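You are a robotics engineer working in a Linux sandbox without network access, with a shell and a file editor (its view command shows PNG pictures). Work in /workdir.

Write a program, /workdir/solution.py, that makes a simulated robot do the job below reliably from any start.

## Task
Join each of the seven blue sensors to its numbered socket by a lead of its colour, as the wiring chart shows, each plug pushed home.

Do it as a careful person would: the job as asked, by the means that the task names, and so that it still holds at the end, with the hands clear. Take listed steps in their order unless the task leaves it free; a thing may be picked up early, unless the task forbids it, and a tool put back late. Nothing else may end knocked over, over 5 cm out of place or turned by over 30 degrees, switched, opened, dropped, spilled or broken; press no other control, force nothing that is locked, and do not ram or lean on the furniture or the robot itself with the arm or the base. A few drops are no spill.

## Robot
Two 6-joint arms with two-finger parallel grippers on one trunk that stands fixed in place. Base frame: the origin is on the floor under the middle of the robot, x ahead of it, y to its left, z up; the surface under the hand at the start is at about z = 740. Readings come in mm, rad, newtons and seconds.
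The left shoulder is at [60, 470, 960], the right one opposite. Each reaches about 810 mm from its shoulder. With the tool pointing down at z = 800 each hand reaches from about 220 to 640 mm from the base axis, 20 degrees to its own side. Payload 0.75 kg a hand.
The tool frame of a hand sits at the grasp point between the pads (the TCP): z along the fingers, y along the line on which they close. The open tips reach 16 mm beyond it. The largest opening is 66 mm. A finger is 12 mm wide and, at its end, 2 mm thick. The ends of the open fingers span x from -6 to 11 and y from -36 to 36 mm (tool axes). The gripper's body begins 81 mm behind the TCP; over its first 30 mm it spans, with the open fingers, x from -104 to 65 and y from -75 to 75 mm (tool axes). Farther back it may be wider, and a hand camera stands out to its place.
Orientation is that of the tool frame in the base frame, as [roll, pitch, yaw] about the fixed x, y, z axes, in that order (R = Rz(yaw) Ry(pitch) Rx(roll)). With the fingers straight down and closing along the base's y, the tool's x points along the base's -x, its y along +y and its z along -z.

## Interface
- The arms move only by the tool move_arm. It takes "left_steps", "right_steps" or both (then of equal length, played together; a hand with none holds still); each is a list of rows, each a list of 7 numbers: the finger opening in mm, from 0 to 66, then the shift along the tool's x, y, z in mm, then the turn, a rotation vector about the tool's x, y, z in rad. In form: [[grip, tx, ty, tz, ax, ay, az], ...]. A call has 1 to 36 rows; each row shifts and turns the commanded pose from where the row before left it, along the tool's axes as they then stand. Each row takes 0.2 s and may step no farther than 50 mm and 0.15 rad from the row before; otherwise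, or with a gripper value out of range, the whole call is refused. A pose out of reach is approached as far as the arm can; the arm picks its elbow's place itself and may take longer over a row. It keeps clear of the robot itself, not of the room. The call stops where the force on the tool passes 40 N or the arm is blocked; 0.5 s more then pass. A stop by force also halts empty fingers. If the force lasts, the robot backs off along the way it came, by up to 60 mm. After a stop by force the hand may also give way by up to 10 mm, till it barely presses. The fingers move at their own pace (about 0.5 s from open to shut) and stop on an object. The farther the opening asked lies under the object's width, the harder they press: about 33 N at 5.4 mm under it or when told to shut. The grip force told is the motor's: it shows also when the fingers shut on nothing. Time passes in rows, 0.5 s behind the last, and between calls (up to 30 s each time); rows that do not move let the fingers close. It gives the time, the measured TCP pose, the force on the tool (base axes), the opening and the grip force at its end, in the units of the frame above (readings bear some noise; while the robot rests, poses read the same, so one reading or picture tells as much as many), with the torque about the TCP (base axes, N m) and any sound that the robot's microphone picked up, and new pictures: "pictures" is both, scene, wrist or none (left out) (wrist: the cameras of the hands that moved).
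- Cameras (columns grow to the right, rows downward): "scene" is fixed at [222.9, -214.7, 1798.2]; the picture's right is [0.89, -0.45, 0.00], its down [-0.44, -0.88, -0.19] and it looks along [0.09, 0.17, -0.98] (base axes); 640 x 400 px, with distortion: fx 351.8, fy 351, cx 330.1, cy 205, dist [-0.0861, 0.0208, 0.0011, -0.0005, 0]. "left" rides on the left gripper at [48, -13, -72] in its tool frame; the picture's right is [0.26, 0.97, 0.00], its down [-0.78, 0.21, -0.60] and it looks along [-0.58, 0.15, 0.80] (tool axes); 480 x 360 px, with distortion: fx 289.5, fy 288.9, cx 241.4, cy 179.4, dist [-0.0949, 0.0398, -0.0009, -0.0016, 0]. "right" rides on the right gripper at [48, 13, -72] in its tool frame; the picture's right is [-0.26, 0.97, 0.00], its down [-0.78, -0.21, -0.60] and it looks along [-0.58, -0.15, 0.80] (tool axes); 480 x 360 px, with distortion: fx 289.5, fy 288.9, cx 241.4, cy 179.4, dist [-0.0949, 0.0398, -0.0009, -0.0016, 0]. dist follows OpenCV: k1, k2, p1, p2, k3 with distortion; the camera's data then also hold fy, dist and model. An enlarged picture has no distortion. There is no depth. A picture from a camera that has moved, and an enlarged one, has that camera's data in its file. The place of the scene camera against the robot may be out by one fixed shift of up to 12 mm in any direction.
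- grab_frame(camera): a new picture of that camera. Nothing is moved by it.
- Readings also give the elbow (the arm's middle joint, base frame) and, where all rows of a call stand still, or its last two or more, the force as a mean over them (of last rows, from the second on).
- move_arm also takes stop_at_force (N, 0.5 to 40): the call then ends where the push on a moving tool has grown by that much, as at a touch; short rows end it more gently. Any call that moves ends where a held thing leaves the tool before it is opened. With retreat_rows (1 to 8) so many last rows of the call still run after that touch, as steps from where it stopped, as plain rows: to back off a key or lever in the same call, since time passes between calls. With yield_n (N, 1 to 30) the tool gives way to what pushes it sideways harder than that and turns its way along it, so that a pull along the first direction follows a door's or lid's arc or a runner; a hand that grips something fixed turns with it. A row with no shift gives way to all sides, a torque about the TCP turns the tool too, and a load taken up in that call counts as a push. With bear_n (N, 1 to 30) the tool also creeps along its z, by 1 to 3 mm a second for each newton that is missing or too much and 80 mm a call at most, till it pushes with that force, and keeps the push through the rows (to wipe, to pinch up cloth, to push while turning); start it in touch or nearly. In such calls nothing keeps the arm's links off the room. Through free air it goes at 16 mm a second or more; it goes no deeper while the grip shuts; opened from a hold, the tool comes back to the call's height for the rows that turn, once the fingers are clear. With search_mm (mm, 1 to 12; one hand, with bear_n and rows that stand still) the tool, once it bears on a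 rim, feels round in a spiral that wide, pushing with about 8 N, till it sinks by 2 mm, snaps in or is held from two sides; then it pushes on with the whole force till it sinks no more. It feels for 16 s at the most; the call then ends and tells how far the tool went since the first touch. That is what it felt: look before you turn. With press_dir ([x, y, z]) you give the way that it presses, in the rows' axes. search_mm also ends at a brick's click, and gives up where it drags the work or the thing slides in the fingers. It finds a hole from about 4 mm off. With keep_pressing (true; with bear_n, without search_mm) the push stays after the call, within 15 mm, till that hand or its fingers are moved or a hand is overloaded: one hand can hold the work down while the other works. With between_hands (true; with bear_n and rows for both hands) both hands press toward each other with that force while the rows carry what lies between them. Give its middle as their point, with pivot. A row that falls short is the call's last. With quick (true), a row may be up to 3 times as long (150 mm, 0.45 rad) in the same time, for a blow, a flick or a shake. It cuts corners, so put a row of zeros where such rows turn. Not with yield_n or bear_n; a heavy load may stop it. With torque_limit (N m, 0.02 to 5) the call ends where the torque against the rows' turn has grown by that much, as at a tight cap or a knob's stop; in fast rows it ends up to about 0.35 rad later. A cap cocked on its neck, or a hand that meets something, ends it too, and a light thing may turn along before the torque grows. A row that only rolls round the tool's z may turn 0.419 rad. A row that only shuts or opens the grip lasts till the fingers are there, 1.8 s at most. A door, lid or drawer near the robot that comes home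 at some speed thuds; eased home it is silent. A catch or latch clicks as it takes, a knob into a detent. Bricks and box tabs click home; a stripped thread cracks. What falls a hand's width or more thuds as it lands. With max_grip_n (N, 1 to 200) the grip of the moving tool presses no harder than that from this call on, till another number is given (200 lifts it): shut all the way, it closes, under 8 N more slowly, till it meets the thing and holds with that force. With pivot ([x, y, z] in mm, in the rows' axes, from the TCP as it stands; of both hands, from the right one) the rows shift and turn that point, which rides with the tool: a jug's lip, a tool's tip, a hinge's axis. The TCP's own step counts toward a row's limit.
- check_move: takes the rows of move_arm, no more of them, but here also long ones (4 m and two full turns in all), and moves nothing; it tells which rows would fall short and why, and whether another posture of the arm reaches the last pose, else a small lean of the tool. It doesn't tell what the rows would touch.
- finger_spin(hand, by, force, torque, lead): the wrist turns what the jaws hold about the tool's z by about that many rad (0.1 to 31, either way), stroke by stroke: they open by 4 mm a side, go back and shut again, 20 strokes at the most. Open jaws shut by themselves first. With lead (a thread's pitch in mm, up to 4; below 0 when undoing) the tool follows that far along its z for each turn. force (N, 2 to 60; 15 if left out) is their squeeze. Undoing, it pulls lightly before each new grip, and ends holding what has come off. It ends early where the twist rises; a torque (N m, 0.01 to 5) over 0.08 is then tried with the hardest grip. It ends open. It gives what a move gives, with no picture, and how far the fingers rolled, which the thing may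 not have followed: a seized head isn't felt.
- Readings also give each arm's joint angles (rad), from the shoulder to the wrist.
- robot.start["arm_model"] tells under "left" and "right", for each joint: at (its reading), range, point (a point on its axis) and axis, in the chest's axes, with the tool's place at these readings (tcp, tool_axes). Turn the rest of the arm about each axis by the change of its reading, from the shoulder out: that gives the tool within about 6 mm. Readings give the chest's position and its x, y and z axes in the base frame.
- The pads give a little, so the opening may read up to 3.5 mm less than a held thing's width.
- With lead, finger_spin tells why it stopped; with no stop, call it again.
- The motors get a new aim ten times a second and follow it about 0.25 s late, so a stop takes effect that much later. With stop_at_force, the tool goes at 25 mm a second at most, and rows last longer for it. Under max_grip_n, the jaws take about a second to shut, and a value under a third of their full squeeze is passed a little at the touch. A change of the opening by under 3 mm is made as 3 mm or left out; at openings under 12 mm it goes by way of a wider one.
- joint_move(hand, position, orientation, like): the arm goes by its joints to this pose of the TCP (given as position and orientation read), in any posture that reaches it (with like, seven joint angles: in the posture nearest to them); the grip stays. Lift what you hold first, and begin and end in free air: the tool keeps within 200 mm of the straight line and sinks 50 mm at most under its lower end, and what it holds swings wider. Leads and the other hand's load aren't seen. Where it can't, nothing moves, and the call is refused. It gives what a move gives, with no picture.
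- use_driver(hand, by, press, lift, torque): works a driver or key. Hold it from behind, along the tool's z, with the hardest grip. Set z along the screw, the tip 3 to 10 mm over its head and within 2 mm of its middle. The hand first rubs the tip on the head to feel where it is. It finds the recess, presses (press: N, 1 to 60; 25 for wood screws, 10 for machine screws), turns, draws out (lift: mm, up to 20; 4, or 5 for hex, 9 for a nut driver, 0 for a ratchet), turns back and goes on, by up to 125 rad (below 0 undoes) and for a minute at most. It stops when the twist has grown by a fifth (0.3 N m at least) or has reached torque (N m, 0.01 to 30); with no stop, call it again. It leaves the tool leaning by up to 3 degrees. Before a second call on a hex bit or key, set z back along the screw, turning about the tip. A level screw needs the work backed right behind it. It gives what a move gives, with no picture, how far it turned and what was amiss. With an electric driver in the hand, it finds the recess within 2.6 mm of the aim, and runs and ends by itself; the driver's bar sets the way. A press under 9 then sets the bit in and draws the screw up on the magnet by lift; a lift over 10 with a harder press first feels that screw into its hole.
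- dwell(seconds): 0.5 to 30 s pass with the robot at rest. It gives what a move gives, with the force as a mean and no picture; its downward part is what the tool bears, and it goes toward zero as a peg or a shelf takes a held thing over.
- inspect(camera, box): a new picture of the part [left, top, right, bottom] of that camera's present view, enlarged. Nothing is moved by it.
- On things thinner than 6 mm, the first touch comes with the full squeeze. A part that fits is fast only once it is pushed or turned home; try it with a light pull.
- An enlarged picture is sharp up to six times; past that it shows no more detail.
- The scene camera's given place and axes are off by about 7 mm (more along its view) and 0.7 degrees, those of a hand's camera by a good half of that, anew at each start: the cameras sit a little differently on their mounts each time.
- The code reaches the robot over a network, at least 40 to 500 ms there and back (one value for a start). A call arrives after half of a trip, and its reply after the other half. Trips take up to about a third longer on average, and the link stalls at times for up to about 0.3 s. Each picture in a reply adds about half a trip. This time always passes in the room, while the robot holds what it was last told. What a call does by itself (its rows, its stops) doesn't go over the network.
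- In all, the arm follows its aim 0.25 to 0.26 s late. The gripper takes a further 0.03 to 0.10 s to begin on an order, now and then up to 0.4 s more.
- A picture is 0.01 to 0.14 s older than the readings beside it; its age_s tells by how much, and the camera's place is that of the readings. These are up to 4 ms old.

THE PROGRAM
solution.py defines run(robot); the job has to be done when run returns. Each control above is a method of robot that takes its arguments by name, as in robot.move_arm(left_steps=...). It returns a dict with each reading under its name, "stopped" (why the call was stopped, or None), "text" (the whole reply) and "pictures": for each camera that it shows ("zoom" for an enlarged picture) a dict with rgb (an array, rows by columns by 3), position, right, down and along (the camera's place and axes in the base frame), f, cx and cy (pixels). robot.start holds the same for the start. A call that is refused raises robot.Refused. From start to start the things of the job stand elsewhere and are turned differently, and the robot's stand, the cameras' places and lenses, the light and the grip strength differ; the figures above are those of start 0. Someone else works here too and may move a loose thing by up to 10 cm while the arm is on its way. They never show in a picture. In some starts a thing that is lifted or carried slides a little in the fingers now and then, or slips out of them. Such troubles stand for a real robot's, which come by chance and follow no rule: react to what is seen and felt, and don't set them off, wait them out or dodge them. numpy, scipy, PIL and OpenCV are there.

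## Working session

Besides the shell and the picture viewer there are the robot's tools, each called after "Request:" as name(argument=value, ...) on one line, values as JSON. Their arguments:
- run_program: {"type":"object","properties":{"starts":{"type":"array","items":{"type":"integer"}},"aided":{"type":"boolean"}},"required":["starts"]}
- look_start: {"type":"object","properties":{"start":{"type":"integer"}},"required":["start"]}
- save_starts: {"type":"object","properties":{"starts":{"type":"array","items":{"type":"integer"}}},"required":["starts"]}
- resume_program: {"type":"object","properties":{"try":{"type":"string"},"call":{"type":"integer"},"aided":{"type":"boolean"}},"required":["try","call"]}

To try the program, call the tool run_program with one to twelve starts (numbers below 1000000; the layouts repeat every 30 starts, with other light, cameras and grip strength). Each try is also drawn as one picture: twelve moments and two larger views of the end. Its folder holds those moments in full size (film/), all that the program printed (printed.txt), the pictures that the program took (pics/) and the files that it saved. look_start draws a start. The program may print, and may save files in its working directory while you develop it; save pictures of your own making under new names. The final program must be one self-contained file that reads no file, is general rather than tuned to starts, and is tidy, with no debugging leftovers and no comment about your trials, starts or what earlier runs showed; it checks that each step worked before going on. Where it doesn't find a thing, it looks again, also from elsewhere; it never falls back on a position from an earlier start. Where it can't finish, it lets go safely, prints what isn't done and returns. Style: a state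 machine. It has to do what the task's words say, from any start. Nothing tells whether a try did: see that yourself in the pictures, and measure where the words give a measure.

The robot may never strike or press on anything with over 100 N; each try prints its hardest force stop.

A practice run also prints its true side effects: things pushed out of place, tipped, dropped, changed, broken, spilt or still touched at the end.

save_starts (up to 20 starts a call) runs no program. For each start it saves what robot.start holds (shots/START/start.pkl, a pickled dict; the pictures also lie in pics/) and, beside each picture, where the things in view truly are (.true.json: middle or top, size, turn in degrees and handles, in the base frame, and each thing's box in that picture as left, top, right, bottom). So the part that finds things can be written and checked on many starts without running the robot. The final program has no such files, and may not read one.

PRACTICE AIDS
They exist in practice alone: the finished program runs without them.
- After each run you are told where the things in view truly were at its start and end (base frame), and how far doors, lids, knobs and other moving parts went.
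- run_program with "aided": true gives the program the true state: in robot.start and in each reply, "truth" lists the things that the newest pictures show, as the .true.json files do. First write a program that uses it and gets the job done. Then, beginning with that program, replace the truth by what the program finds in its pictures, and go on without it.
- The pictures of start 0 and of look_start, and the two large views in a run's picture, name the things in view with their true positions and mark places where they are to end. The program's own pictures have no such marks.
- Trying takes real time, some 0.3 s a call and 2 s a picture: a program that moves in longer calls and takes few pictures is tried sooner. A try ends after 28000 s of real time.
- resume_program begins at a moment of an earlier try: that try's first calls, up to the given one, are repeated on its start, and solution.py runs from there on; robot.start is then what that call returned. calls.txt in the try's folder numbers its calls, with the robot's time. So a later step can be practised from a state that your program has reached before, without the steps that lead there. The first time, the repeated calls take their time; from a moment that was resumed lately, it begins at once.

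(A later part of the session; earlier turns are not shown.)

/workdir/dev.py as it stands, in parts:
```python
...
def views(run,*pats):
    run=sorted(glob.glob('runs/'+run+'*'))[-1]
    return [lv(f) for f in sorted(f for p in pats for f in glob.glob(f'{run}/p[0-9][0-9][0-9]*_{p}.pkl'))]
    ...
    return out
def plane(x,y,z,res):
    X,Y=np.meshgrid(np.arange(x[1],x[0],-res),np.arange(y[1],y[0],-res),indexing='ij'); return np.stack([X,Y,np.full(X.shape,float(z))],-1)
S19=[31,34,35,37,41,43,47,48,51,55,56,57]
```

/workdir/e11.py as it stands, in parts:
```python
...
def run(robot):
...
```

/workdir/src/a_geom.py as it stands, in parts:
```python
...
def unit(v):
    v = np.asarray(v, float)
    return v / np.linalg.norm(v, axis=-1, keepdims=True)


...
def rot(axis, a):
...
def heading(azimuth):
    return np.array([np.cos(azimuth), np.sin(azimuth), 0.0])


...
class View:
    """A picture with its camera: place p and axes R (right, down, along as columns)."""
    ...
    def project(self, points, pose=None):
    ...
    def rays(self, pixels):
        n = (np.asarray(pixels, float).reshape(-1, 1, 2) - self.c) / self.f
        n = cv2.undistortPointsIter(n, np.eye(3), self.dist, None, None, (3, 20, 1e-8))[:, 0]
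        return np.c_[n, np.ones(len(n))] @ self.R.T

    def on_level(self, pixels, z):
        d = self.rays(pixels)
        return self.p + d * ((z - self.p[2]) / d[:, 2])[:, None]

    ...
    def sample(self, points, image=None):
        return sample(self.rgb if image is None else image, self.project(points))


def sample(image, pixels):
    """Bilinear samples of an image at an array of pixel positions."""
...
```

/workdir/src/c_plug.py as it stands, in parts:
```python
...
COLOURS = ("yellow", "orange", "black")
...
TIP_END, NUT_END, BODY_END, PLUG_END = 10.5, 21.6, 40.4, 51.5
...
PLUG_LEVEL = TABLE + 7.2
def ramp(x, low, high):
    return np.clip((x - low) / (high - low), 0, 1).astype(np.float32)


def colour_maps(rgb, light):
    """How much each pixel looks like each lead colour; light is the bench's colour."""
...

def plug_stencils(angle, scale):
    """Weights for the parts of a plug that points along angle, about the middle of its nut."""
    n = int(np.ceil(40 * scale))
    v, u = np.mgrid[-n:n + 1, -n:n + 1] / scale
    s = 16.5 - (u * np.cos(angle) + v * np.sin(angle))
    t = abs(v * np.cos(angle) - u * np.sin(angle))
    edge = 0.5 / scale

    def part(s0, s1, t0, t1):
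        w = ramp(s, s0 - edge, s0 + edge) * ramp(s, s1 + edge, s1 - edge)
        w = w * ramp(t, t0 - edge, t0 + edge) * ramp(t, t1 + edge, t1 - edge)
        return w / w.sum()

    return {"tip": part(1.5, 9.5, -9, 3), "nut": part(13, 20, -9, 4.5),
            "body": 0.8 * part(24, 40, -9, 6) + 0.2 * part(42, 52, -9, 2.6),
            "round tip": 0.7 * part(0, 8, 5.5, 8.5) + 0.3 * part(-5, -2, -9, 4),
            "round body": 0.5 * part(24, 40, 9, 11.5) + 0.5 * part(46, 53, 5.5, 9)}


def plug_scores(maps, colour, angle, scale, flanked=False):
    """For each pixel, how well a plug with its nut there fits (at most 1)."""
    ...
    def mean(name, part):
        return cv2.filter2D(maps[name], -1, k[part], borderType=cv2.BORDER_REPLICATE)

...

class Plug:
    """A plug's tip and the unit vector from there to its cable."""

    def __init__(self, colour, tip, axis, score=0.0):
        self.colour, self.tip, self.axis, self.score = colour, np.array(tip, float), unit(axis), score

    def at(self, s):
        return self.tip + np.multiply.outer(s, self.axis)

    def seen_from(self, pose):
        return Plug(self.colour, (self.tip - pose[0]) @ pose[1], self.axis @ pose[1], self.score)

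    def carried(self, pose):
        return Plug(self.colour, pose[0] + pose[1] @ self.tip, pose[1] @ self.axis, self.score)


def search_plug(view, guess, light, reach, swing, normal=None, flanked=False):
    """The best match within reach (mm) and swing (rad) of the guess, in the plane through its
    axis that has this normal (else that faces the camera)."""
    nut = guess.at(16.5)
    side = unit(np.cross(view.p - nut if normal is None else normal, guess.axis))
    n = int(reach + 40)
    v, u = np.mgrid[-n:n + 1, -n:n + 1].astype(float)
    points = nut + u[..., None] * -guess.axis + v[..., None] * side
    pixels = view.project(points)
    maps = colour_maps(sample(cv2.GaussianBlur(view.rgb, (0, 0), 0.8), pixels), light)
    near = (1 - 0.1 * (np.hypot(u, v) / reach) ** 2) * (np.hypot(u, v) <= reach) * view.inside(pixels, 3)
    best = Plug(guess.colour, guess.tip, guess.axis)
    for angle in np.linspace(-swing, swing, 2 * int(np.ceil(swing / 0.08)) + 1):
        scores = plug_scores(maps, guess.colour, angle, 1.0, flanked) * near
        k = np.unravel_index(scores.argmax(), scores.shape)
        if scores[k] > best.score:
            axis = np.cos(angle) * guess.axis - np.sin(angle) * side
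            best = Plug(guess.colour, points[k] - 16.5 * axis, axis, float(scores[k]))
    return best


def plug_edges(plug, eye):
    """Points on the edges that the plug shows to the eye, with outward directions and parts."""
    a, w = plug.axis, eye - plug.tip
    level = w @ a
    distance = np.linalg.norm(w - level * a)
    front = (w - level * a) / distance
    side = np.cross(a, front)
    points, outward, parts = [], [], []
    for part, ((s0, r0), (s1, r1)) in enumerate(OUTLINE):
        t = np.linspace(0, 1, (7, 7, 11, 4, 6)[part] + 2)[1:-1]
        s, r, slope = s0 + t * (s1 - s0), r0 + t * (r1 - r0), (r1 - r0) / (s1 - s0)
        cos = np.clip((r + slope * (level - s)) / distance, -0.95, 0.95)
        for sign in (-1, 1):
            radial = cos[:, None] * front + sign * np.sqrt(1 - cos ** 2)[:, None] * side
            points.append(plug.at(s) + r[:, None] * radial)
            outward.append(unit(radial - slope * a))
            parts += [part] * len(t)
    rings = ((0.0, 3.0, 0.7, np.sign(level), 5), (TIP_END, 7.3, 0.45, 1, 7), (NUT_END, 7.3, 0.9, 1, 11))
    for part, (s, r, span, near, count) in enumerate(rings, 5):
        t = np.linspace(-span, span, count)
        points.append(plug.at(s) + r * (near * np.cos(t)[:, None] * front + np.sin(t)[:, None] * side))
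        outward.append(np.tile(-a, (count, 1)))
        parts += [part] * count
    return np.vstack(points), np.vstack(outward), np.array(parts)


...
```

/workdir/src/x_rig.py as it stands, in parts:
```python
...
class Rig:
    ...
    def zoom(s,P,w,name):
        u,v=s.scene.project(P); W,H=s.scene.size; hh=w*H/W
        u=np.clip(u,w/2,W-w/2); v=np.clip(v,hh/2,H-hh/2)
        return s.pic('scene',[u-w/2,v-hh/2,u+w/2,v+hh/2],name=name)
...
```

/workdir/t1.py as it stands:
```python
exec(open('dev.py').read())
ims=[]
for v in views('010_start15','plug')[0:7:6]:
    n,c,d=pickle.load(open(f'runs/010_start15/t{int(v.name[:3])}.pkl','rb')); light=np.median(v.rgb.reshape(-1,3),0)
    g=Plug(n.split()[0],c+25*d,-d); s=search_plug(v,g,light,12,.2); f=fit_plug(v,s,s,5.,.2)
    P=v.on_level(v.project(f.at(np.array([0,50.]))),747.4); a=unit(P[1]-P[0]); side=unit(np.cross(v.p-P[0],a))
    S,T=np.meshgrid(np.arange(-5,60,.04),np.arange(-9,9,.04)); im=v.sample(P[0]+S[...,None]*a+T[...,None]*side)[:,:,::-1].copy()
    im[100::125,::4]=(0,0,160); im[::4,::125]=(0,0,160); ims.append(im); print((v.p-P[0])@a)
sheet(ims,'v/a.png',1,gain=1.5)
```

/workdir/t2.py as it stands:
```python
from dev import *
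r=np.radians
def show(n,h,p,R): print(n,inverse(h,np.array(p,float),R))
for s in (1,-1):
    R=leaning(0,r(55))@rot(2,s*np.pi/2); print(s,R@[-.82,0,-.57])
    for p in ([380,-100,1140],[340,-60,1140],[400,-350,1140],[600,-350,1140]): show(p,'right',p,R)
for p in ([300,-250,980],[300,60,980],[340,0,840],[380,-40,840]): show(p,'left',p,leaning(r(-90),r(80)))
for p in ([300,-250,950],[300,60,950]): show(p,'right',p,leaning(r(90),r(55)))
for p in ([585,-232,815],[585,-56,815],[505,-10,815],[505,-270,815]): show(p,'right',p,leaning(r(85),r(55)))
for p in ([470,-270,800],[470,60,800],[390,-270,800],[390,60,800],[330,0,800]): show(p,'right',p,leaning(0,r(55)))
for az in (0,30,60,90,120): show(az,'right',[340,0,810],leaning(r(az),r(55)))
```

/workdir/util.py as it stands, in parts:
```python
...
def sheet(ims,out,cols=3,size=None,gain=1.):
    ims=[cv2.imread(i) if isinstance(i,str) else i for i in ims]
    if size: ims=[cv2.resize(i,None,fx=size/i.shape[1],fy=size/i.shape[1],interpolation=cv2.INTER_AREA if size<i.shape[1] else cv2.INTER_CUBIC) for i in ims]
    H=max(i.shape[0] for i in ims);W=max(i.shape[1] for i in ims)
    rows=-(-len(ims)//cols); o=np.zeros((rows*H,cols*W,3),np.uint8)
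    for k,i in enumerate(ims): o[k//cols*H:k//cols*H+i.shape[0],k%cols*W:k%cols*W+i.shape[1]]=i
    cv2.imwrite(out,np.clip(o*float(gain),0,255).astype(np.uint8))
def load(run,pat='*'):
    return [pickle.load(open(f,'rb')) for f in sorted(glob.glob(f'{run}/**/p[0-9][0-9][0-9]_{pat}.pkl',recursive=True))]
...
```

View /workdir/v/b.png

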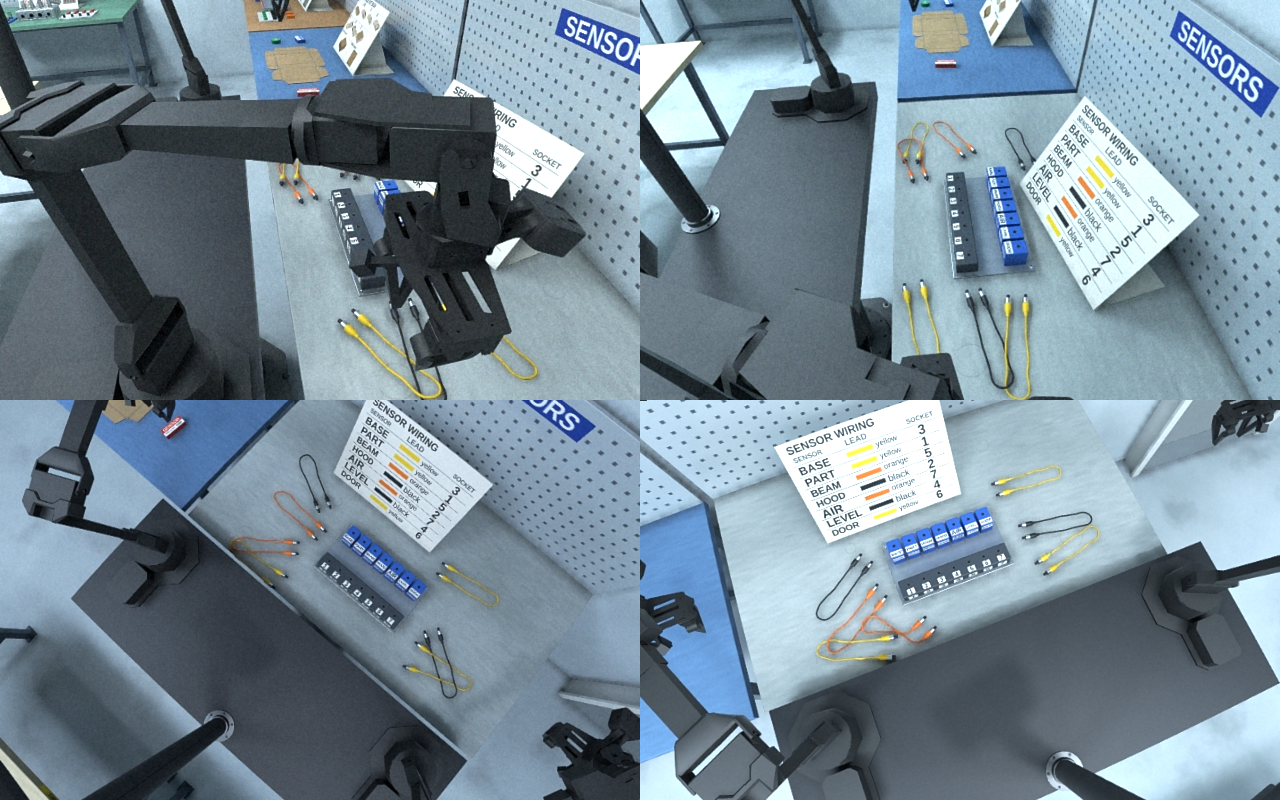

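```bash
cd /workdir && cat > k2.py <<'E'
from dev import *
V={s:views(f'019_start{s}','all')[0] for s in (37,57,41,51)}
def tri(obs):
    A=np.zeros((3,3)); b=np.zeros(3)
    for s,px in obs.items():
        d=unit(V[s].rays([px])[0]); M=np.eye(3)-np.outer(d,d); A+=M; b+=M@V[s].p
    P=np.linalg.solve(A,b); return P,[(V[s].project(P)-px).round(1) for s,px in obs.items()]
print(tri({57:(237,90),41:(165,100),51:(130,310),37:(246,95)}))
print(tri({41:(466,362),51:(561,142)}))
print(tri({57:(114,90),41:(72,198)}))
print('post',tri({57:(60,217),41:(217,327),51:(424,369)}))
# chart from truth
for s in (0,1,4,10,27):
    t=json.load(open(glob.glob(f'shots/{s}/pics/*scene.true.json')[0])); t=t['things'] if isinstance(t,dict) else t
    print(s,set(x['name'] for x in t))
# chart corners in 57: bottom-left,bottom-right,top-right,top-left
for s,c in ((57,[(380,178),(452,308),(559,215),(446,96)]),(51,[(187,143),(321,96),(None),(133,46)]),(41,[(333,73),(431,152),(492,83),None])):
    v=V[s]; B=v.on_level(c[:2],740); print(s,B,np.linalg.norm(B[0]-B[1])); u=unit(B[1]-B[0])
    for k,b in ((2,B[1]),(3,B[0])):
        if c[k] is None: continue
        d=v.rays([c[k]])[0]; P=v.p+d*((b-v.p)@u)/(d@u); w=P-b; print('  top',P,np.linalg.norm(w),np.degrees(np.arccos(unit(w)[2])))
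E
python3 k2.py
```

```text
(array([187.65, 627.93, 795.59]), [array([ 5.5, -2.6]), array([ 6.2, -0.7]), array([-0.9,  3.1]), array([-8.2,  0.6])])
(array([ 169.63, -607.58,  800.04]), [array([ 0.1, -2.1]), array([2., 1.])])
(array([-256.2 ,  628.41,  824.48]), [array([ 1.6, -0.3]), array([-0.8,  1.6])])
post (array([-212.64,   12.23,  836.3 ]), [array([ 3.2, -1.9]), array([ 3.7, -2. ]), array([3.9, 6.6])])
0 {'orange sensor lead', 'black plug', 'yellow sensor lead', 'yellow plug', 'orange plug', 'black sensor lead'}
1 {'orange sensor lead', 'black plug', 'yellow sensor lead', 'yellow plug', 'orange plug', 'black sensor lead'}
4 {'orange sensor lead', 'black plug', 'yellow sensor lead', 'yellow plug', 'orange plug', 'black sensor lead'}
10 {'orange sensor lead', 'black plug', 'yellow sensor lead', 'yellow plug', 'orange plug', 'black sensor lead'}
27 {'orange sensor lead', 'black plug', 'yellow sensor lead', 'yellow plug', 'orange plug', 'black sensor lead'}
57 [[ 596.98  154.05  740.  ]
 [ 670.33 -278.5   740.  ]] 438.7281101153045
  top [ 822.25 -252.74  997.53] 300.1046300806769 30.892666933339765
  top [753.29 180.56 986.44] 293.03282380875027 32.75515052332291
51 [[596.98 367.27 740.  ]
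 [587.03 -48.19 740.  ]] 415.57974344054617
  top [ 744.45  363.74 1003.4 ] 301.8893677105662 29.250319341757784
41 [[ 621.95  299.04  740.  ]
 [ 620.1  -132.15  740.  ]] 431.1968513524729
  top [ 834.35 -133.07  915.01] 276.6388189164518 50.75598618051773
```

```bash
cd /workdir && cat > src/c2_survey.py <<'E'


# ---------------------------------------------------------------- the leads on the bench

CABLE_LENGTH = 370.0


def stitch(views, points):
    """The colours that a set of pictures shows at these points, and where they show any."""
    margin, colours = np.zeros(points.shape[:-1]), np.zeros(points.shape, np.uint8)
    for view in views:
        pixels = view.project(points)
        inward = np.minimum(pixels, view.size - 1 - pixels).min(-1)
        better = inward > margin
        if better.any():
            colours[better], margin[better] = sample(view.rgb, pixels[better]), inward[better]
    return colours, margin > 0


class Survey:
    """A plan of the bench at 1 px/mm (columns along x, rows along y) and the plugs lying on it."""

    def __init__(self, views, low, high):
        self.low = np.array(low, float)
        x, y = np.meshgrid(np.arange(low[0], high[0]), np.arange(low[1], high[1]))
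        self.rgb, seen = stitch(views, np.dstack([x, y, np.full(x.shape, PLUG_LEVEL - 1)]))
        self.light = np.median(self.rgb[seen], axis=0)
        self.rgb[~seen] = self.light
        shade = cv2.medianBlur(cv2.cvtColor(self.rgb, cv2.COLOR_RGB2GRAY), 61).astype(np.float32) + 1
        local = (shade / np.median(shade[seen]))[..., None] * self.light
        self.maps = colour_maps(cv2.GaussianBlur(self.rgb, (0, 0), 0.7), local)
        self.plugs = self.find_plugs()

    def share(self, colour, points):
        return sample(self.maps[colour], np.asarray(points)[..., :2] - self.low)

    def find_plugs(self):
        half = {c: cv2.resize(m, None, fx=0.5, fy=0.5, interpolation=cv2.INTER_AREA) for c, m in self.maps.items()}
        angles = np.arange(32) * np.pi / 16
        found = []
        for colour in COLOURS:
            scores = np.stack([plug_scores(half, colour, a, 0.5) for a in angles])
            best = scores.max(0)
            for v, u in np.argwhere((best > 0.33) & (best == ndimage.maximum_filter(best, 7))):
                found.append(self.sharpen(colour, np.array([2 * u, 2 * v]), angles[scores[:, v, u].argmax()]))
        plugs = []
        for plug in sorted(found, key=lambda p: -p.score):
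            if plug.score > 0.45 and all(np.linalg.norm(plug.at(25.0) - p.at(25.0)) > 13 for p in plugs):
                plugs.append(plug)
        return plugs

    def sharpen(self, colour, pixel, angle):
        maps = {c: cv2.getRectSubPix(m, (89, 89), tuple(pixel.astype(float))) for c, m in self.maps.items()}
        angles = angle + np.linspace(-0.15, 0.15, 7)
        scores = np.stack([plug_scores(maps, colour, a, 1.0)[40:49, 40:49] for a in angles])
        k, v, u = np.unravel_index(scores.argmax(), scores.shape)
        nut = np.r_[self.low + pixel + [u - 4, v - 4], PLUG_LEVEL]
        return Plug(colour, nut + 16.5 * heading(angles[k]), -heading(angles[k]), float(scores.max()))

    def trace(self, plug):
        """Points 5 mm apart along the cable that leaves a plug (a beam search on its colour)."""
        ridge = self.maps[plug.colour]
        ridge = cv2.GaussianBlur(ridge, (0, 0), 1.0) - 0.5 * cv2.blur(ridge, (11, 11))
        paths = plug.at(PLUG_END)[None, None, :2]
        angles, scores = np.array([np.arctan2(plug.axis[1], plug.axis[0])]), np.zeros(1)
        bends = np.linspace(-0.5, 0.5, 11)
        for _ in range(int(CABLE_LENGTH / 5)):
            new = (angles[:, None] + bends).ravel()
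            before = np.repeat(np.arange(len(angles)), len(bends))
            ends = paths[before, -1] + 5 * np.stack([np.cos(new), np.sin(new)], 1)
            gain = np.minimum(sample(ridge, ends - self.low), 0.5) - 2.0 * np.tile(bends, len(angles)) ** 2
            if paths.shape[1] > 8:
                gain -= 0.5 * (np.linalg.norm(paths[before, :-6] - ends[:, None], axis=2).min(1) < 3)
            order = np.argsort(-(scores[before] + gain))
            cells = np.c_[np.round(ends / 1.5), np.round(new / 0.15)][order]
            keep = order[np.sort(np.unique(cells, axis=0, return_index=True)[1])[:120]]
            paths = np.concatenate([paths[before[keep]], ends[keep, None]], 1)
            angles, scores = new[keep], (scores[before] + gain)[keep]
        return paths[0]
E
cat > t3.py <<'E'
from dev import *
ims=[]
for s in S19:
    if s==37: continue
    vs=views(f'019_start{s}','mos'); t=time.time(); S=Survey(vs,(170,-600),(750,520)); t1=time.time()-t
    im=np.clip(S.rgb[:,:,::-1]*(130/S.light.mean()),0,255).astype(np.uint8).copy()
    for p in S.plugs:
        c={'yellow':(255,0,0),'orange':(0,160,0),'black':(0,0,255)}[p.colour]
        cv2.line(im,*[tuple((p.at(k)[:2]-S.low).astype(int).tolist()) for k in (0.,45.)],c,2)
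        cv2.polylines(im,[(S.trace(p)-S.low).round().astype(np.int32)],False,c,1)
    print(s,round(t1,1),round(time.time()-t,1),len(S.plugs),' '.join(f'{p.colour[0]}{p.score:.2f}'.replace('0.','') for p in S.plugs))
    im=im.transpose(1,0,2)[::-1,::-1].copy(); cv2.putText(im,str(s),(4,26),0,1,(0,0,255),2); ims.append(im)
sheet(ims,'v/a.png',3,660)
E
python3 t3.py
```

```text
Traceback (most recent call last):
  File "/workdir/t3.py", line 5, in <module>
    vs=views(f'019_start{s}','mos'); t=time.time(); S=Survey(vs,(170,-600),(750,520)); t1=time.time()-t
                                                      ^^^^^^
NameError: name 'Survey' is not defined
```

View /workdir/v/a.png

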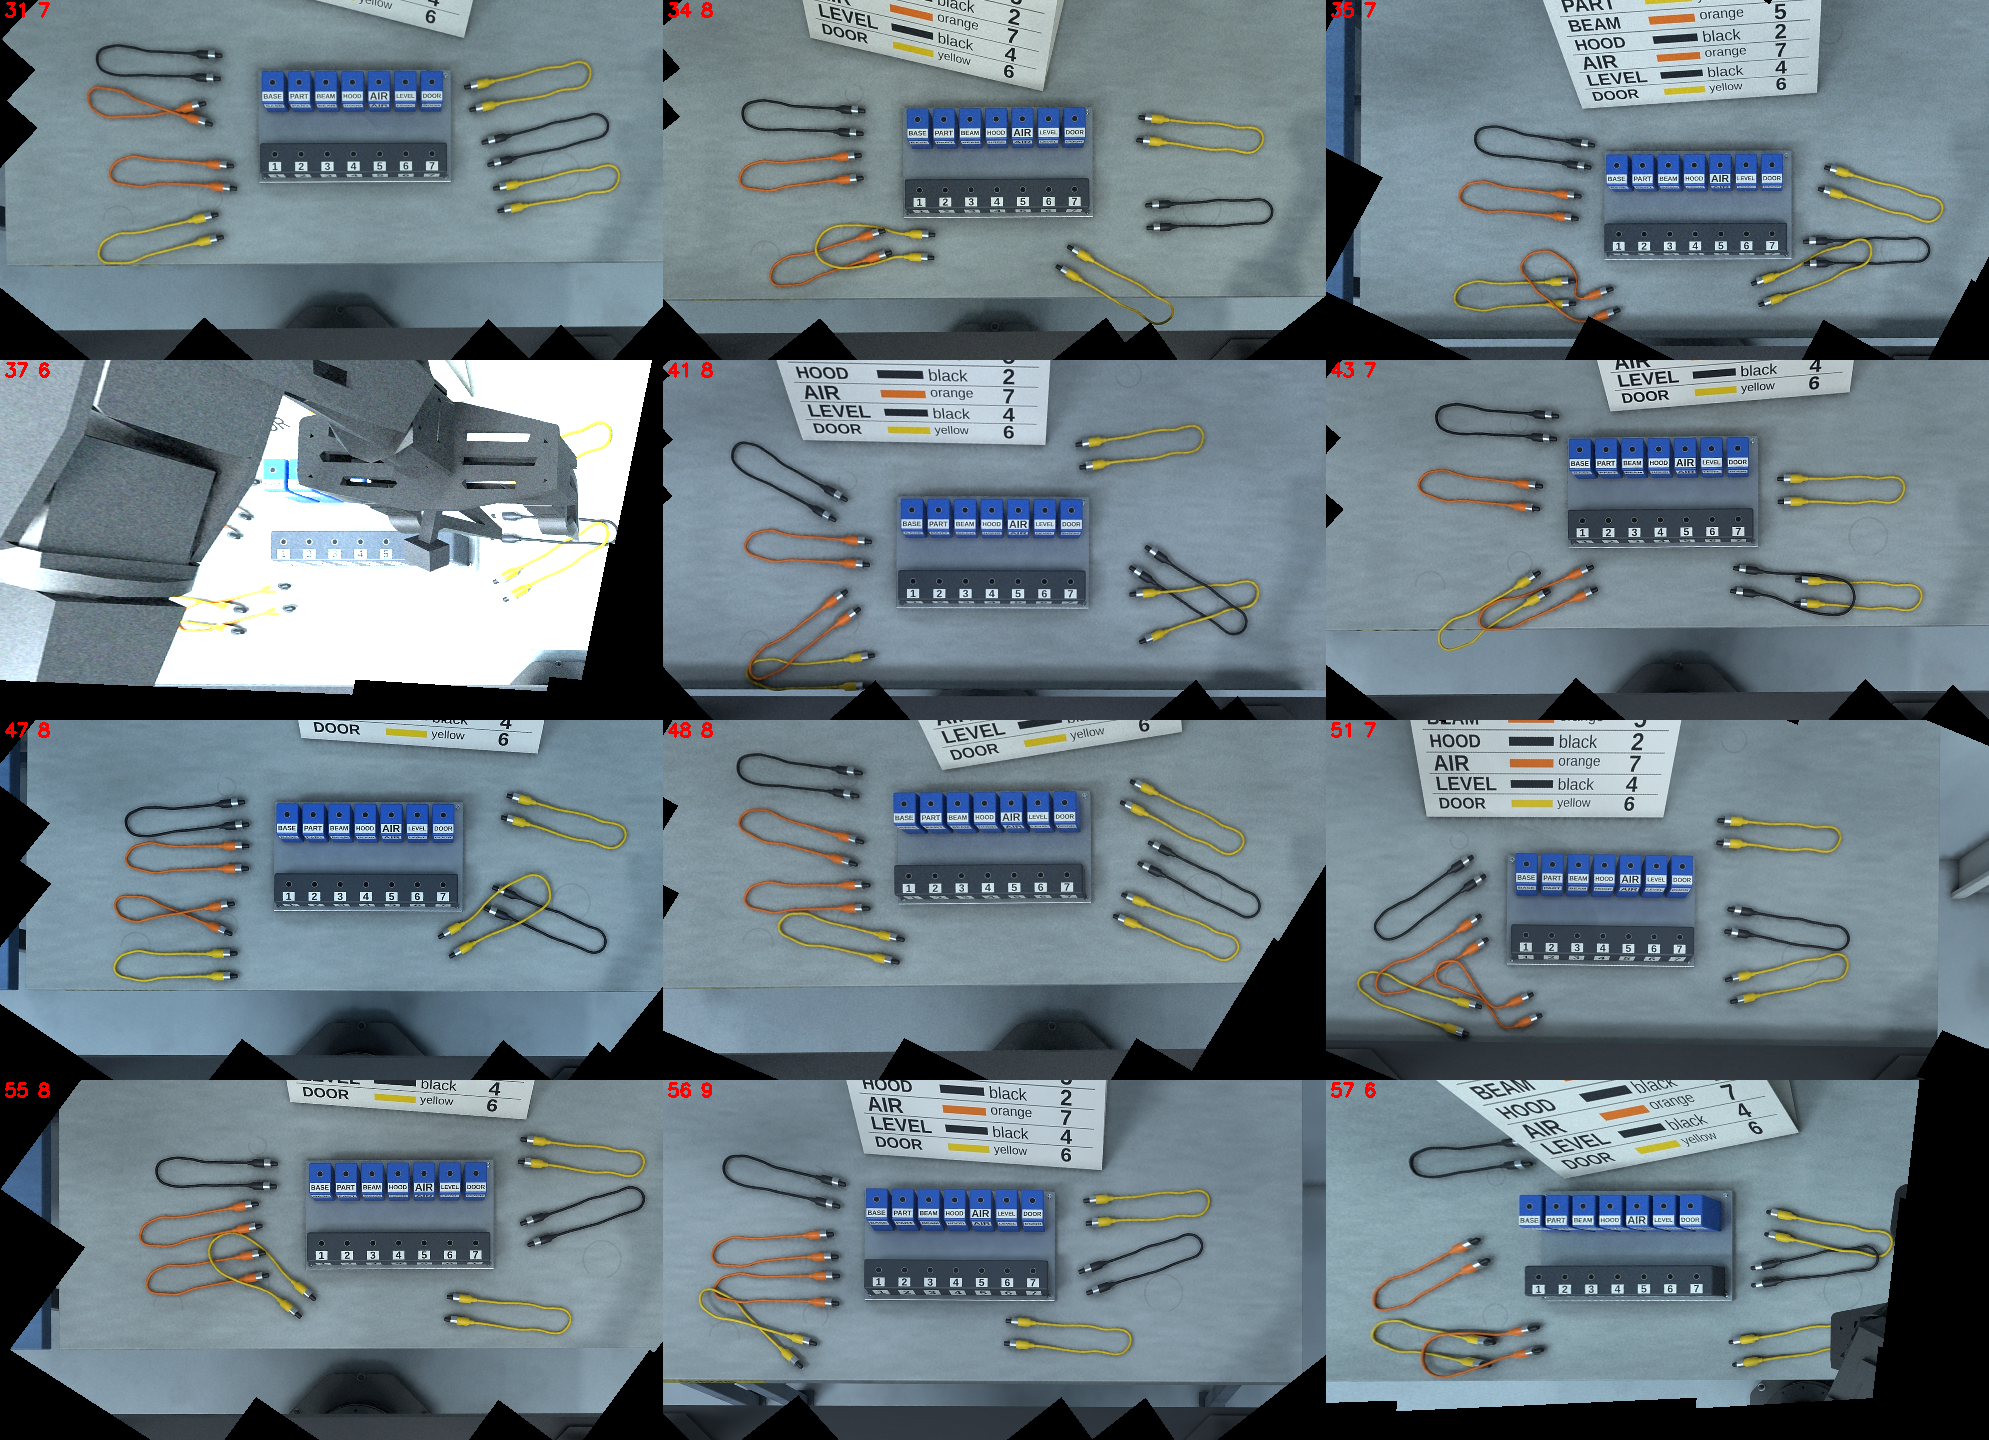

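```bash
cd /workdir && mkdir -p old && mv e[0-9]*.py fit*.py t1.py t2.py base.py kin.py e_lib.py old/ && cp src/d_arm.py old/ && mv src/x_rig.py old/ && mv src/d_arm.py src/f_arm.py && mv src/c2_survey.py src/d_survey.py && python3 - <<'E'
s=open('dev.py').read(); a=s.index('def stitch'); b=s.index('def plane'); open('dev.py','w').write(s[:a]+s[b:])
E
python3 t3.py
```

```text
Still running in the background as job /tmp/bash_jobs.1000/4193fe9fb73f (pid 3250).
```

```bash
cd /workdir && cat /tmp/bash_jobs.1000/4193fe9fb73f/stdout; top -bn1 | head -12; kill -- -$(cat /tmp/bash_jobs.1000/4193fe9fb73f/pid)
```

```text
top - 14:48:18 up  1:23,  0 users,  load average: 1.02, 0.92, 0.58
Tasks: 82 total, 2 running, 80 sleep, 0 d-sleep, 0 stopped, 0 zombie
%Cpu(s): 48.3 us,  1.7 sy,  0.0 ni, 36.2 id, 13.8 wa,  0.0 hi,  0.0 si,  0.0 st 
MiB Mem :   3984.7 total,   3499.6 free,    457.7 used,    255.4 buff/cache     
MiB Swap:      0.0 total,      0.0 free,      0.0 used.   3527.1 avail Mem 

  PID USER      PR  NI    VIRT    RES    SHR S  %CPU  %MEM     TIME+ COMMAND
 3259 agent     20   0  619688 184960  56636 R 103.2   4.5   9:32.38 python3.13
    1 root      10 -10   62552  11712   9300 S   0.0   0.3   0:21.68 process_a+
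    2 root      20   0       0      0      0 S   0.0   0.0   0:00.00 kthreadd
    3 root      20   0       0      0      0 S   0.0   0.0   0:00.00 pool_work+
    4 root       0 -20       0      0      0 I   0.0   0.0   0:00.00 kworker/R+
```

```bash
cd /workdir && cat > t4.py <<'E'
from dev import *
import cProfile,pstats
vs=views(f'019_start31','mos')
n=[0]
def sh(self,c,p,a): n[0]+=1; return Plug(c,[0,0,0],[1,0,0],0)
Survey.sharpen=sh
cProfile.run('S=Survey(vs,(170,-600),(750,520))','/tmp/p'); pstats.Stats('/tmp/p').sort_stats('tottime').print_stats(5); print(n, S.maps['black'].dtype)
E
timeout 100 python3 t4.py | tail -14
```

```text
         33268 function calls in 27.496 seconds

   Ordered by: internal time
   List reduced from 141 to 5 due to restriction <5>

   ncalls  tottime  percall  cumtime  percall filename:lineno(function)
      480   24.491    0.051   24.491    0.051 {filter2D}
        7    0.915    0.131    1.015    0.145 src/a_geom.py:107(project)
       96    0.382    0.004   24.981    0.260 src/c_plug.py:46(plug_scores)
      894    0.262    0.000    0.262    0.000 {method 'reduce' of 'numpy.ufunc' objects}


[106] float32
```

```bash
cd /workdir && python3 - <<'E'
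s=open('src/c_plug.py').read()
a=s.index('def plug_stencils'); b=s.index('class Plug:')
s=s[:a]+s[b:]
a=s.index('def search_plug'); b=s.index('def plug_edges')
s=s[:a]+'''def probes(radius, places, offsets):
    """Points on the side of a plug that faces the eye: along its axis, sideways, to the front."""
    return np.array([[s, t, np.sqrt(max(radius ** 2 - t * t, 0))] for s in places for t in offsets])


def flanks(places, inner, outer):
    return probes(0, places, (-inner, inner)), probes(0, places, (-outer, outer))


TIP_PROBES = probes(3.8, (2, 4, 6), (-2, 0, 2))
NUT_PROBES = probes(7.3, (13, 16, 19), (-4.5, -1.5, 1.5, 4.5))
BODY_PROBES = np.vstack([probes(6.9, (25, 29, 33, 38), (-4.5, 0, 4.5)), probes(3.6, (45, 49), (0,))])
# Pairs of probes on either side of an edge: round the tip, round the nut and round the body.
EDGE_PROBES = (flanks((2, 5), 2.2, 5.8), (probes(3.8, (2,), (-1.5, 1.5)), probes(0, (-4,), (-1.5, 1.5))),
               (probes(7.3, (19.5,), (-3, 0, 3)), probes(6.9, (24,), (-3, 0, 3))),
               flanks((14, 18), 5.5, 9.5), flanks((27, 37), 5.0, 9.0), flanks((47, 50), 1.6, 6.0))


class PlugFinder:
    """Scores poses of a plug against a picture."""

    def __init__(self, view, light, per_mm, shade=None):
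        self.view = view
        rgb = cv2.GaussianBlur(view.rgb, (0, 0), max(0.6, 0.6 * per_mm))
        self.maps = colour_maps(rgb, light if shade is None else shade[..., None] * light)
        self.tones = np.sqrt(rgb.astype(np.float32) / np.float32(light) + 0.03)

    def scores(self, colour, tips, axes, held=False):
        """At most 1. Fingers hide the flanks of a held plug."""
        side = unit(np.cross(axes, self.view.p - tips))
        frames = np.stack([axes, side, np.cross(side, axes)], 1)

        def look(image, points):
            return sample(image, self.view.project(tips[:, None] + points @ frames))

        edges = [ramp(np.linalg.norm(look(self.tones, a) - look(self.tones, b), axis=2), 0.05, 0.35).mean(1)
                 for a, b in EDGE_PROBES[:4 if held else 6]]
        tip = look(self.maps["black"], TIP_PROBES).mean(1)
        nut = 1 - (0.6 if colour == "black" else 1) * look(self.maps[colour], NUT_PROBES).mean(1)
        body = look(self.maps[colour], BODY_PROBES).mean(1)
        return np.sqrt((0.1 + 0.9 * tip) * nut) * body * np.mean(edges, axis=0)

    def best(self, colour, middles, axes, count=1, held=False):
        """The best plugs, well apart, with their bodies' middles at any of these points and along any
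        of these axes."""
        pixels = self.view.project(middles)
        middles = middles[(sample(self.maps[colour], pixels) > 0.3) & self.view.inside(pixels)]
        if not len(middles):
            return []
        scores = np.stack([self.scores(colour, middles - 31.0 * axis, np.tile(axis, (len(middles), 1)), held)
                           for axis in axes], 1)
        top, plugs = scores.max(1), []
        while len(plugs) < count and top.max() > 0.1:
            k = top.argmax()
            axis = axes[scores[k].argmax()]
            plugs.append(Plug(colour, middles[k] - 31.0 * axis, axis, float(top[k])))
            top[np.linalg.norm(np.cross(middles - middles[k], unit(middles[k] - self.view.p)), axis=1) < 9] = 0
        return plugs


def lattice(middle, directions, reaches, steps):
    """A grid of points about a middle, out to these reaches along these directions."""
    ranges = [np.linspace(-r, r, 2 * int(np.ceil(r / s)) + 1) for r, s in zip(reaches, steps)]
    return middle + np.stack(np.meshgrid(*ranges), -1).reshape(-1, len(ranges)) @ np.array(directions)


'''+s[b:]
open('src/c_plug.py','w').write(s)
s=open('src/d_survey.py').read()
a=s.index('class Survey'); b=s.index('    def trace')
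s=s[:a]+'''class Survey:
    """A plan of the bench at 1 px/mm (columns along x, rows along y) from pictures taken at one
    place, and the plugs that lie on it. It serves as a view itself."""

    def __init__(self, views, low, high):
        self.p, self.low = views[0].p, np.array(low, float)
        x, y = np.meshgrid(np.arange(low[0], high[0]), np.arange(low[1], high[1]))
        points = np.dstack([x, y, np.full(x.shape, PLUG_LEVEL)])
        self.rgb, self.seen = stitch(views, points)
        self.size = np.array(x.shape[::-1])
        light = np.median(self.rgb[self.seen], axis=0)
        self.rgb[~self.seen] = light
        shade = cv2.medianBlur(cv2.cvtColor(self.rgb, cv2.COLOR_RGB2GRAY), 61).astype(np.float32) + 1
        self.finder = PlugFinder(self, light, 1.0, shade / np.median(shade[self.seen]))
        self.plugs = self.find_plugs(points)

    inside = View.inside

    def project(self, points):
        d = np.asarray(points) - self.p
        return self.p[:2] - self.low + d[..., :2] * (PLUG_LEVEL - self.p[2]) / d[..., 2:]

    def find_plugs(self, points):
        found, angles = [], np.arange(36) * np.pi / 18
        for colour in COLOURS:
            solid = cv2.blur(self.finder.maps[colour], (9, 9))[::3, ::3] > 0.7
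            for rough in self.finder.best(colour, points[::3, ::3][solid], [heading(a) for a in angles], 12):
                axes = [rot(2, a) @ rough.axis for a in np.linspace(-0.15, 0.15, 7)]
                found += self.finder.best(colour, lattice(rough.at(31.0), np.eye(3)[:2], (3, 3), (1, 1)), axes)
        plugs = []
        for plug in sorted(found, key=lambda p: -p.score):
            if plug.score > 0.3 and all(np.linalg.norm(plug.at(25.0) - p.at(25.0)) > 13 for p in plugs):
                plugs.append(plug)
        return plugs

'''+s[b:].replace('self.maps[plug','self.finder.maps[plug')
open('src/d_survey.py','w').write(s)
s=open('t3.py').read().replace('S.light.mean()','np.median(S.rgb)').replace("for p in S.plugs))","for p in S.plugs),flush=True)"); open('t3.py','w').write(s)
E
timeout 250 python3 t3.py
```

```text
31 1.8 5.6 15 y86 y85 y84 y84 o84 o82 o82 o79 y78 b78 b77 y77 b77 b73 b32
34 1.7 6.9 22 y89 o89 y88 y86 o86 y83 y82 o81 b80 b79 y79 o78 b76 b76 b53 b52 b49 o49 y44 o39 y34 b31
35 1.7 8.2 26 o87 y87 y86 y85 y85 o84 y83 o82 o80 b77 b75 b74 y69 b66 b52 b51 b49 b48 o46 o44 b44 b41 y39 o36 o32 o31
41 2.5 9.8 22 y94 y91 y88 o87 b87 y86 o86 y86 o85 y81 o81 b80 b73 b53 b53 b52 b50 b48 o44 b41 y36 y33
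43 1.7 9.0 23 y91 y91 y88 y87 y87 o87 y87 b84 o83 o81 o79 b75 b74 b70 y55 y54 b52 b52 b50 b49 y43 b38 b32
47 2.0 7.1 19 y93 y90 o90 y89 y89 y89 o89 o86 b85 o84 y83 b82 b77 b72 y52 b33 b32 b30 b30
48 2.2 6.4 15 y90 y90 y89 y89 y88 y87 o85 o79 o78 o76 b75 b75 b73 b69 y43
51 1.6 6.9 21 o86 y85 o85 o85 o84 y83 y81 y80 y80 y79 b73 b71 b53 b53 b47 b47 o44 y43 o41 b40 b39
55 1.8 6.4 19 y89 y86 y85 o83 o83 b83 y83 o83 y82 b82 y82 o79 b78 b74 y49 b42 b37 b37 b32
56 2.3 8.3 23 o85 y85 o83 o83 y81 o80 y80 y79 y78 b77 b75 y74 b70 b57 b54 b52 b51 b50 o49 y44 b37 b35 b30
57 1.7 7.6 24 y91 y90 y84 y81 o77 y75 o69 o67 y66 o66 b53 b53 b52 b47 b45 o45 b44 b44 b43 b43 b41 y39 y34 o31
```

```bash
cd /workdir && sed -i 's/plug.score > 0.3 and/plug.score > 0.58 and/' src/d_survey.py && sed -i 's/if s==37: continue/if s in (37,31,48): continue/' t3.py && timeout 250 python3 t3.py | cut -c1-14 | tr '\n' ';'
```

```text
34 2.3 5.6 14 ;35 1.6 5.4 14 ;41 1.8 4.7 13 ;43 1.5 4.9 14 ;47 1.6 4.8 14 ;51 1.6 4.3 12 ;55 1.8 5.6 14 ;56 2.4 5.6 13 ;57 1.8 4.6 10 ;
```

View /workdir/v/a.png

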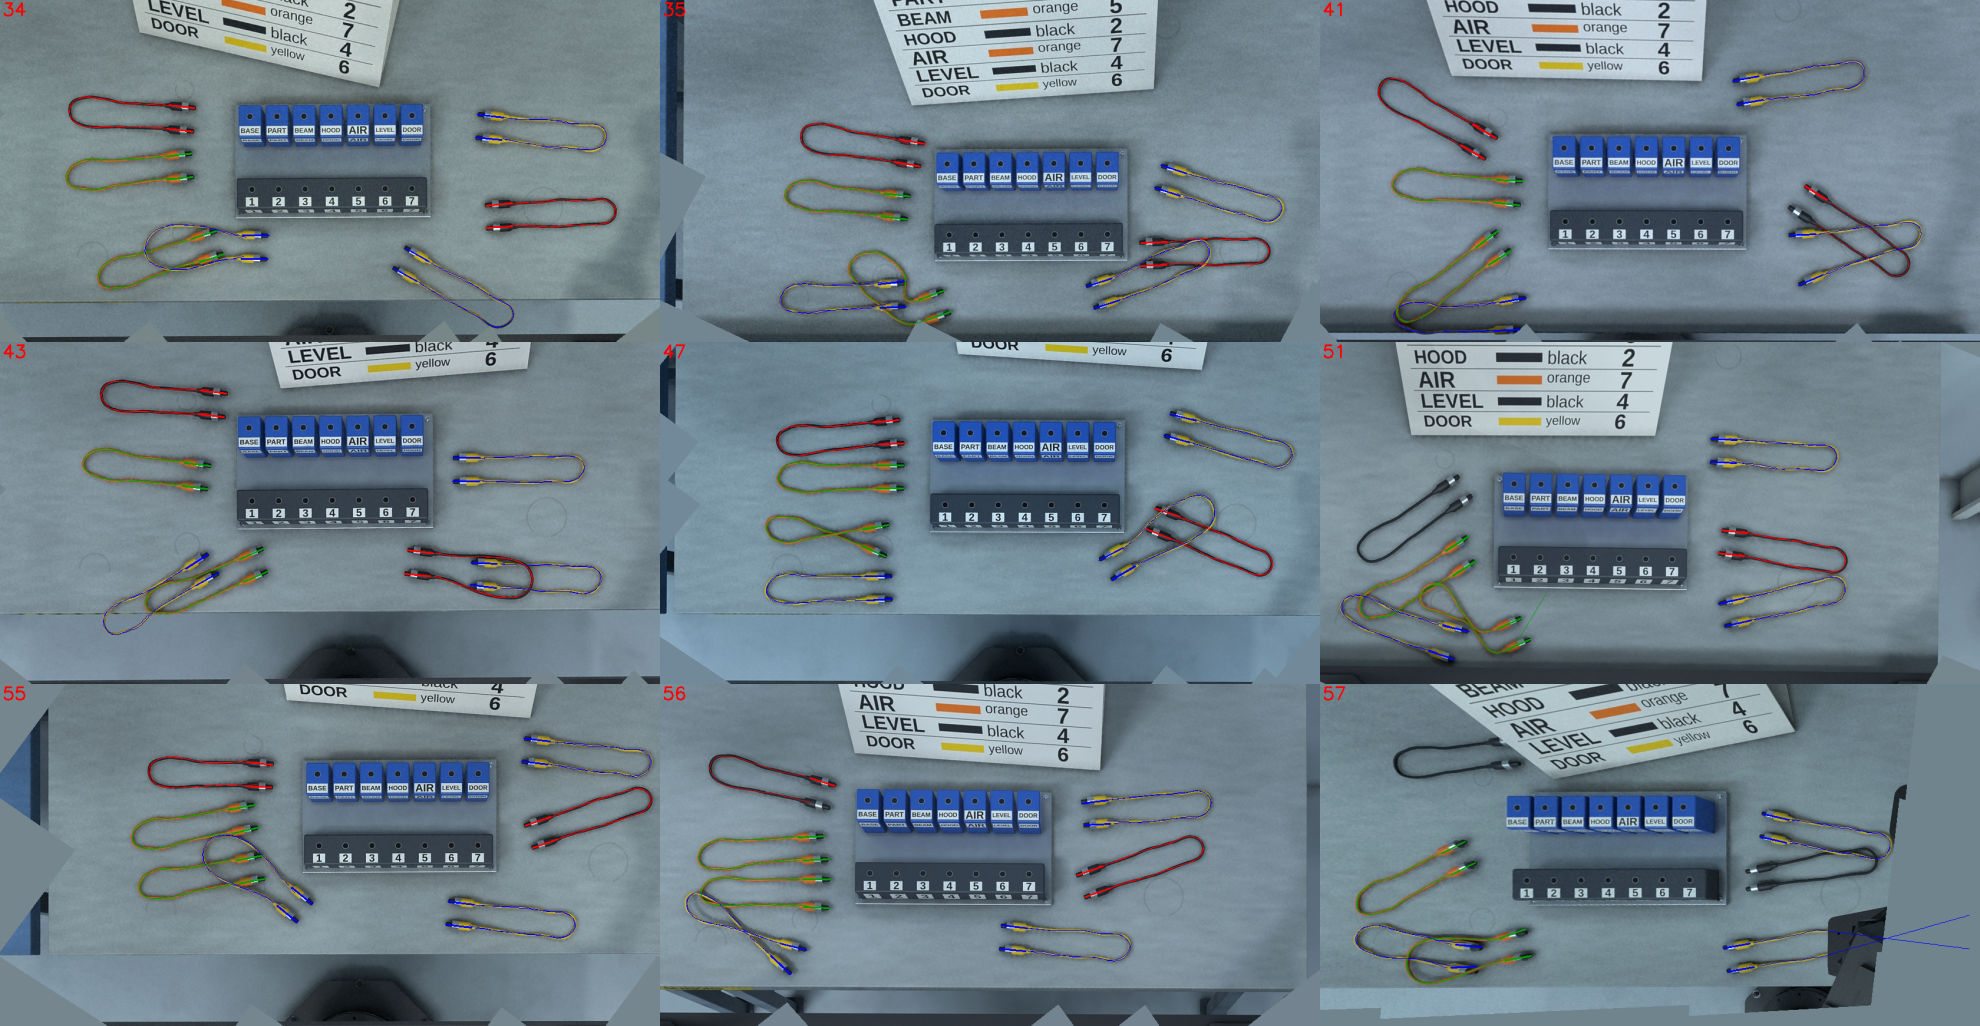

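```bash
cd /workdir && python3 - <<'E'
s=open('src/d_survey.py').read()
a=s.index('    def find_plugs'); b=s.index('    def trace')
s=s[:a]+'''    def share(self, colour, points):
        return sample(self.finder.maps[colour], points[..., :2] - self.low)

    def find_plugs(self, points):
        found, axes = [], [heading(a) for a in np.arange(36) * np.pi / 18]
        for colour in COLOURS:
            solid = cv2.blur(self.finder.maps[colour], (9, 9))[::3, ::3] > 0.7
            for rough in self.finder.best(colour, points[::3, ::3][solid], axes, 30):
                near = lattice(rough.at(31.0), np.eye(3)[:2], (4, 4), (1, 1))
                found += self.finder.best(colour, near, [rot(2, a) @ rough.axis for a in np.linspace(-0.2, 0.2, 7)])
        plugs = []
        for plug in sorted(found, key=lambda p: -p.score):
            if plug.score < 0.33 or any(np.linalg.norm(plug.at(25.0) - p.at(25.0)) < 13 for p in plugs):
                continue
            plug.cable = self.trace(plug)
            across = unit(np.gradient(plug.cable, axis=0))[:, ::-1] * [7, -7]
            beside = np.minimum(*(self.share(plug.colour, plug.cable + s * across) for s in (-1, 1)))
            if (self.share(plug.colour, plug.cable) - beside)[:30].mean() > 1.15 - plug.score:
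                plugs.append(plug)
        return plugs

    def burden(self, plug):
        """At how many places other leads lie across a plug's lead."""
        onward = unit(plug.cable[-1] - plug.cable[-3])
        way = np.vstack([plug.at(np.arange(0.0, PLUG_END, 5))[:, :2], plug.cable,
                         plug.cable[-1] + np.outer(np.arange(5, 50, 5), onward)])
        way = ndimage.zoom(way, (5, 1), order=1)
        covered = np.zeros(len(way), bool)
        for other in self.plugs:
            if other.colour != plug.colour:
                near = np.linalg.norm(way[:, None] - other.cable, axis=2).min(1) < 4
                shown = self.share(other.colour, way) > 0.6
                shown[np.r_[:12, -12:0]] &= other.colour != "black"
                covered |= near & shown
        return ndimage.label(ndimage.binary_closing(covered, np.ones(5)))[1]

'''+s[b:]
open('src/d_survey.py','w').write(s)
s=open('t3.py').read().replace(".replace('0.','')",".replace('0.','')+('/%d'%S.burden(p) if S.burden(p) else '')").replace("if s in (37,31,48)","if s==37"); open('t3.py','w').write(s)
E
timeout 400 python3 t3.py
```

```text
31 5.4 8.6 14 y86 y85 y85 y84 o83 o82 o81 o79 y78 b77 y76 b76 b75 b75
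34 7.4 11.4 17 y89 o89/2 y88 o86/3 y86 y82 y81 b80 o80 b80 y79 b78 o78 b76 b53 o47 o40
35 9.3 12.8 15 o87 y87 y85 y84 o84 y84/3 y83 o82 o81 b77 b75 b73/1 y70/3 b67/2 b48
41 8.4 11.9 15 y94/2 y92/2 o88 b87 y87/2 y86 y86/2 o85 o85 y81 o80 b80 b73/2 b63/2 b48
43 8.5 13.7 19 y91/1 y89/2 y88 y88/2 o87 y87 y87/1 o84 o82 b82 o80 b75 b73 b69 b53 b50 b49 b42 b41
47 6.3 10.4 14 y93 y90 o90 y89 y89 y89 o88 o86 b85/3 o84 y83 b81 b80 b70/3
48 6.0 9.4 14 y90 y90 y89 y88 y88 y86 o85 o79 o77 o76 b75 b75 b73 b70
51 11.5 16.3 14 o86 o85/1 y85/1 o84/1 o84/1 y82 y81 y80/1 y79 y79 b72 b71 b70 b68
55 9.4 13.5 14 y90 y86 y86 y84 o83/2 b83 o83/3 y82 b82 y81 o81 b79 o79 b73
56 9.0 13.4 17 o85/1 y84/1 o83/1 o83 y81 o80 y79 y79/1 y77 b77 b75 y74 b73 b68 b54 b53 b34
57 11.5 16.8 17 y90/1 y89/1 y84 y81 y78/2 o74 o68 o67 o66 y65/3 b52/1 b46 b45 b43/1 b41/1 b39/1 b39
```

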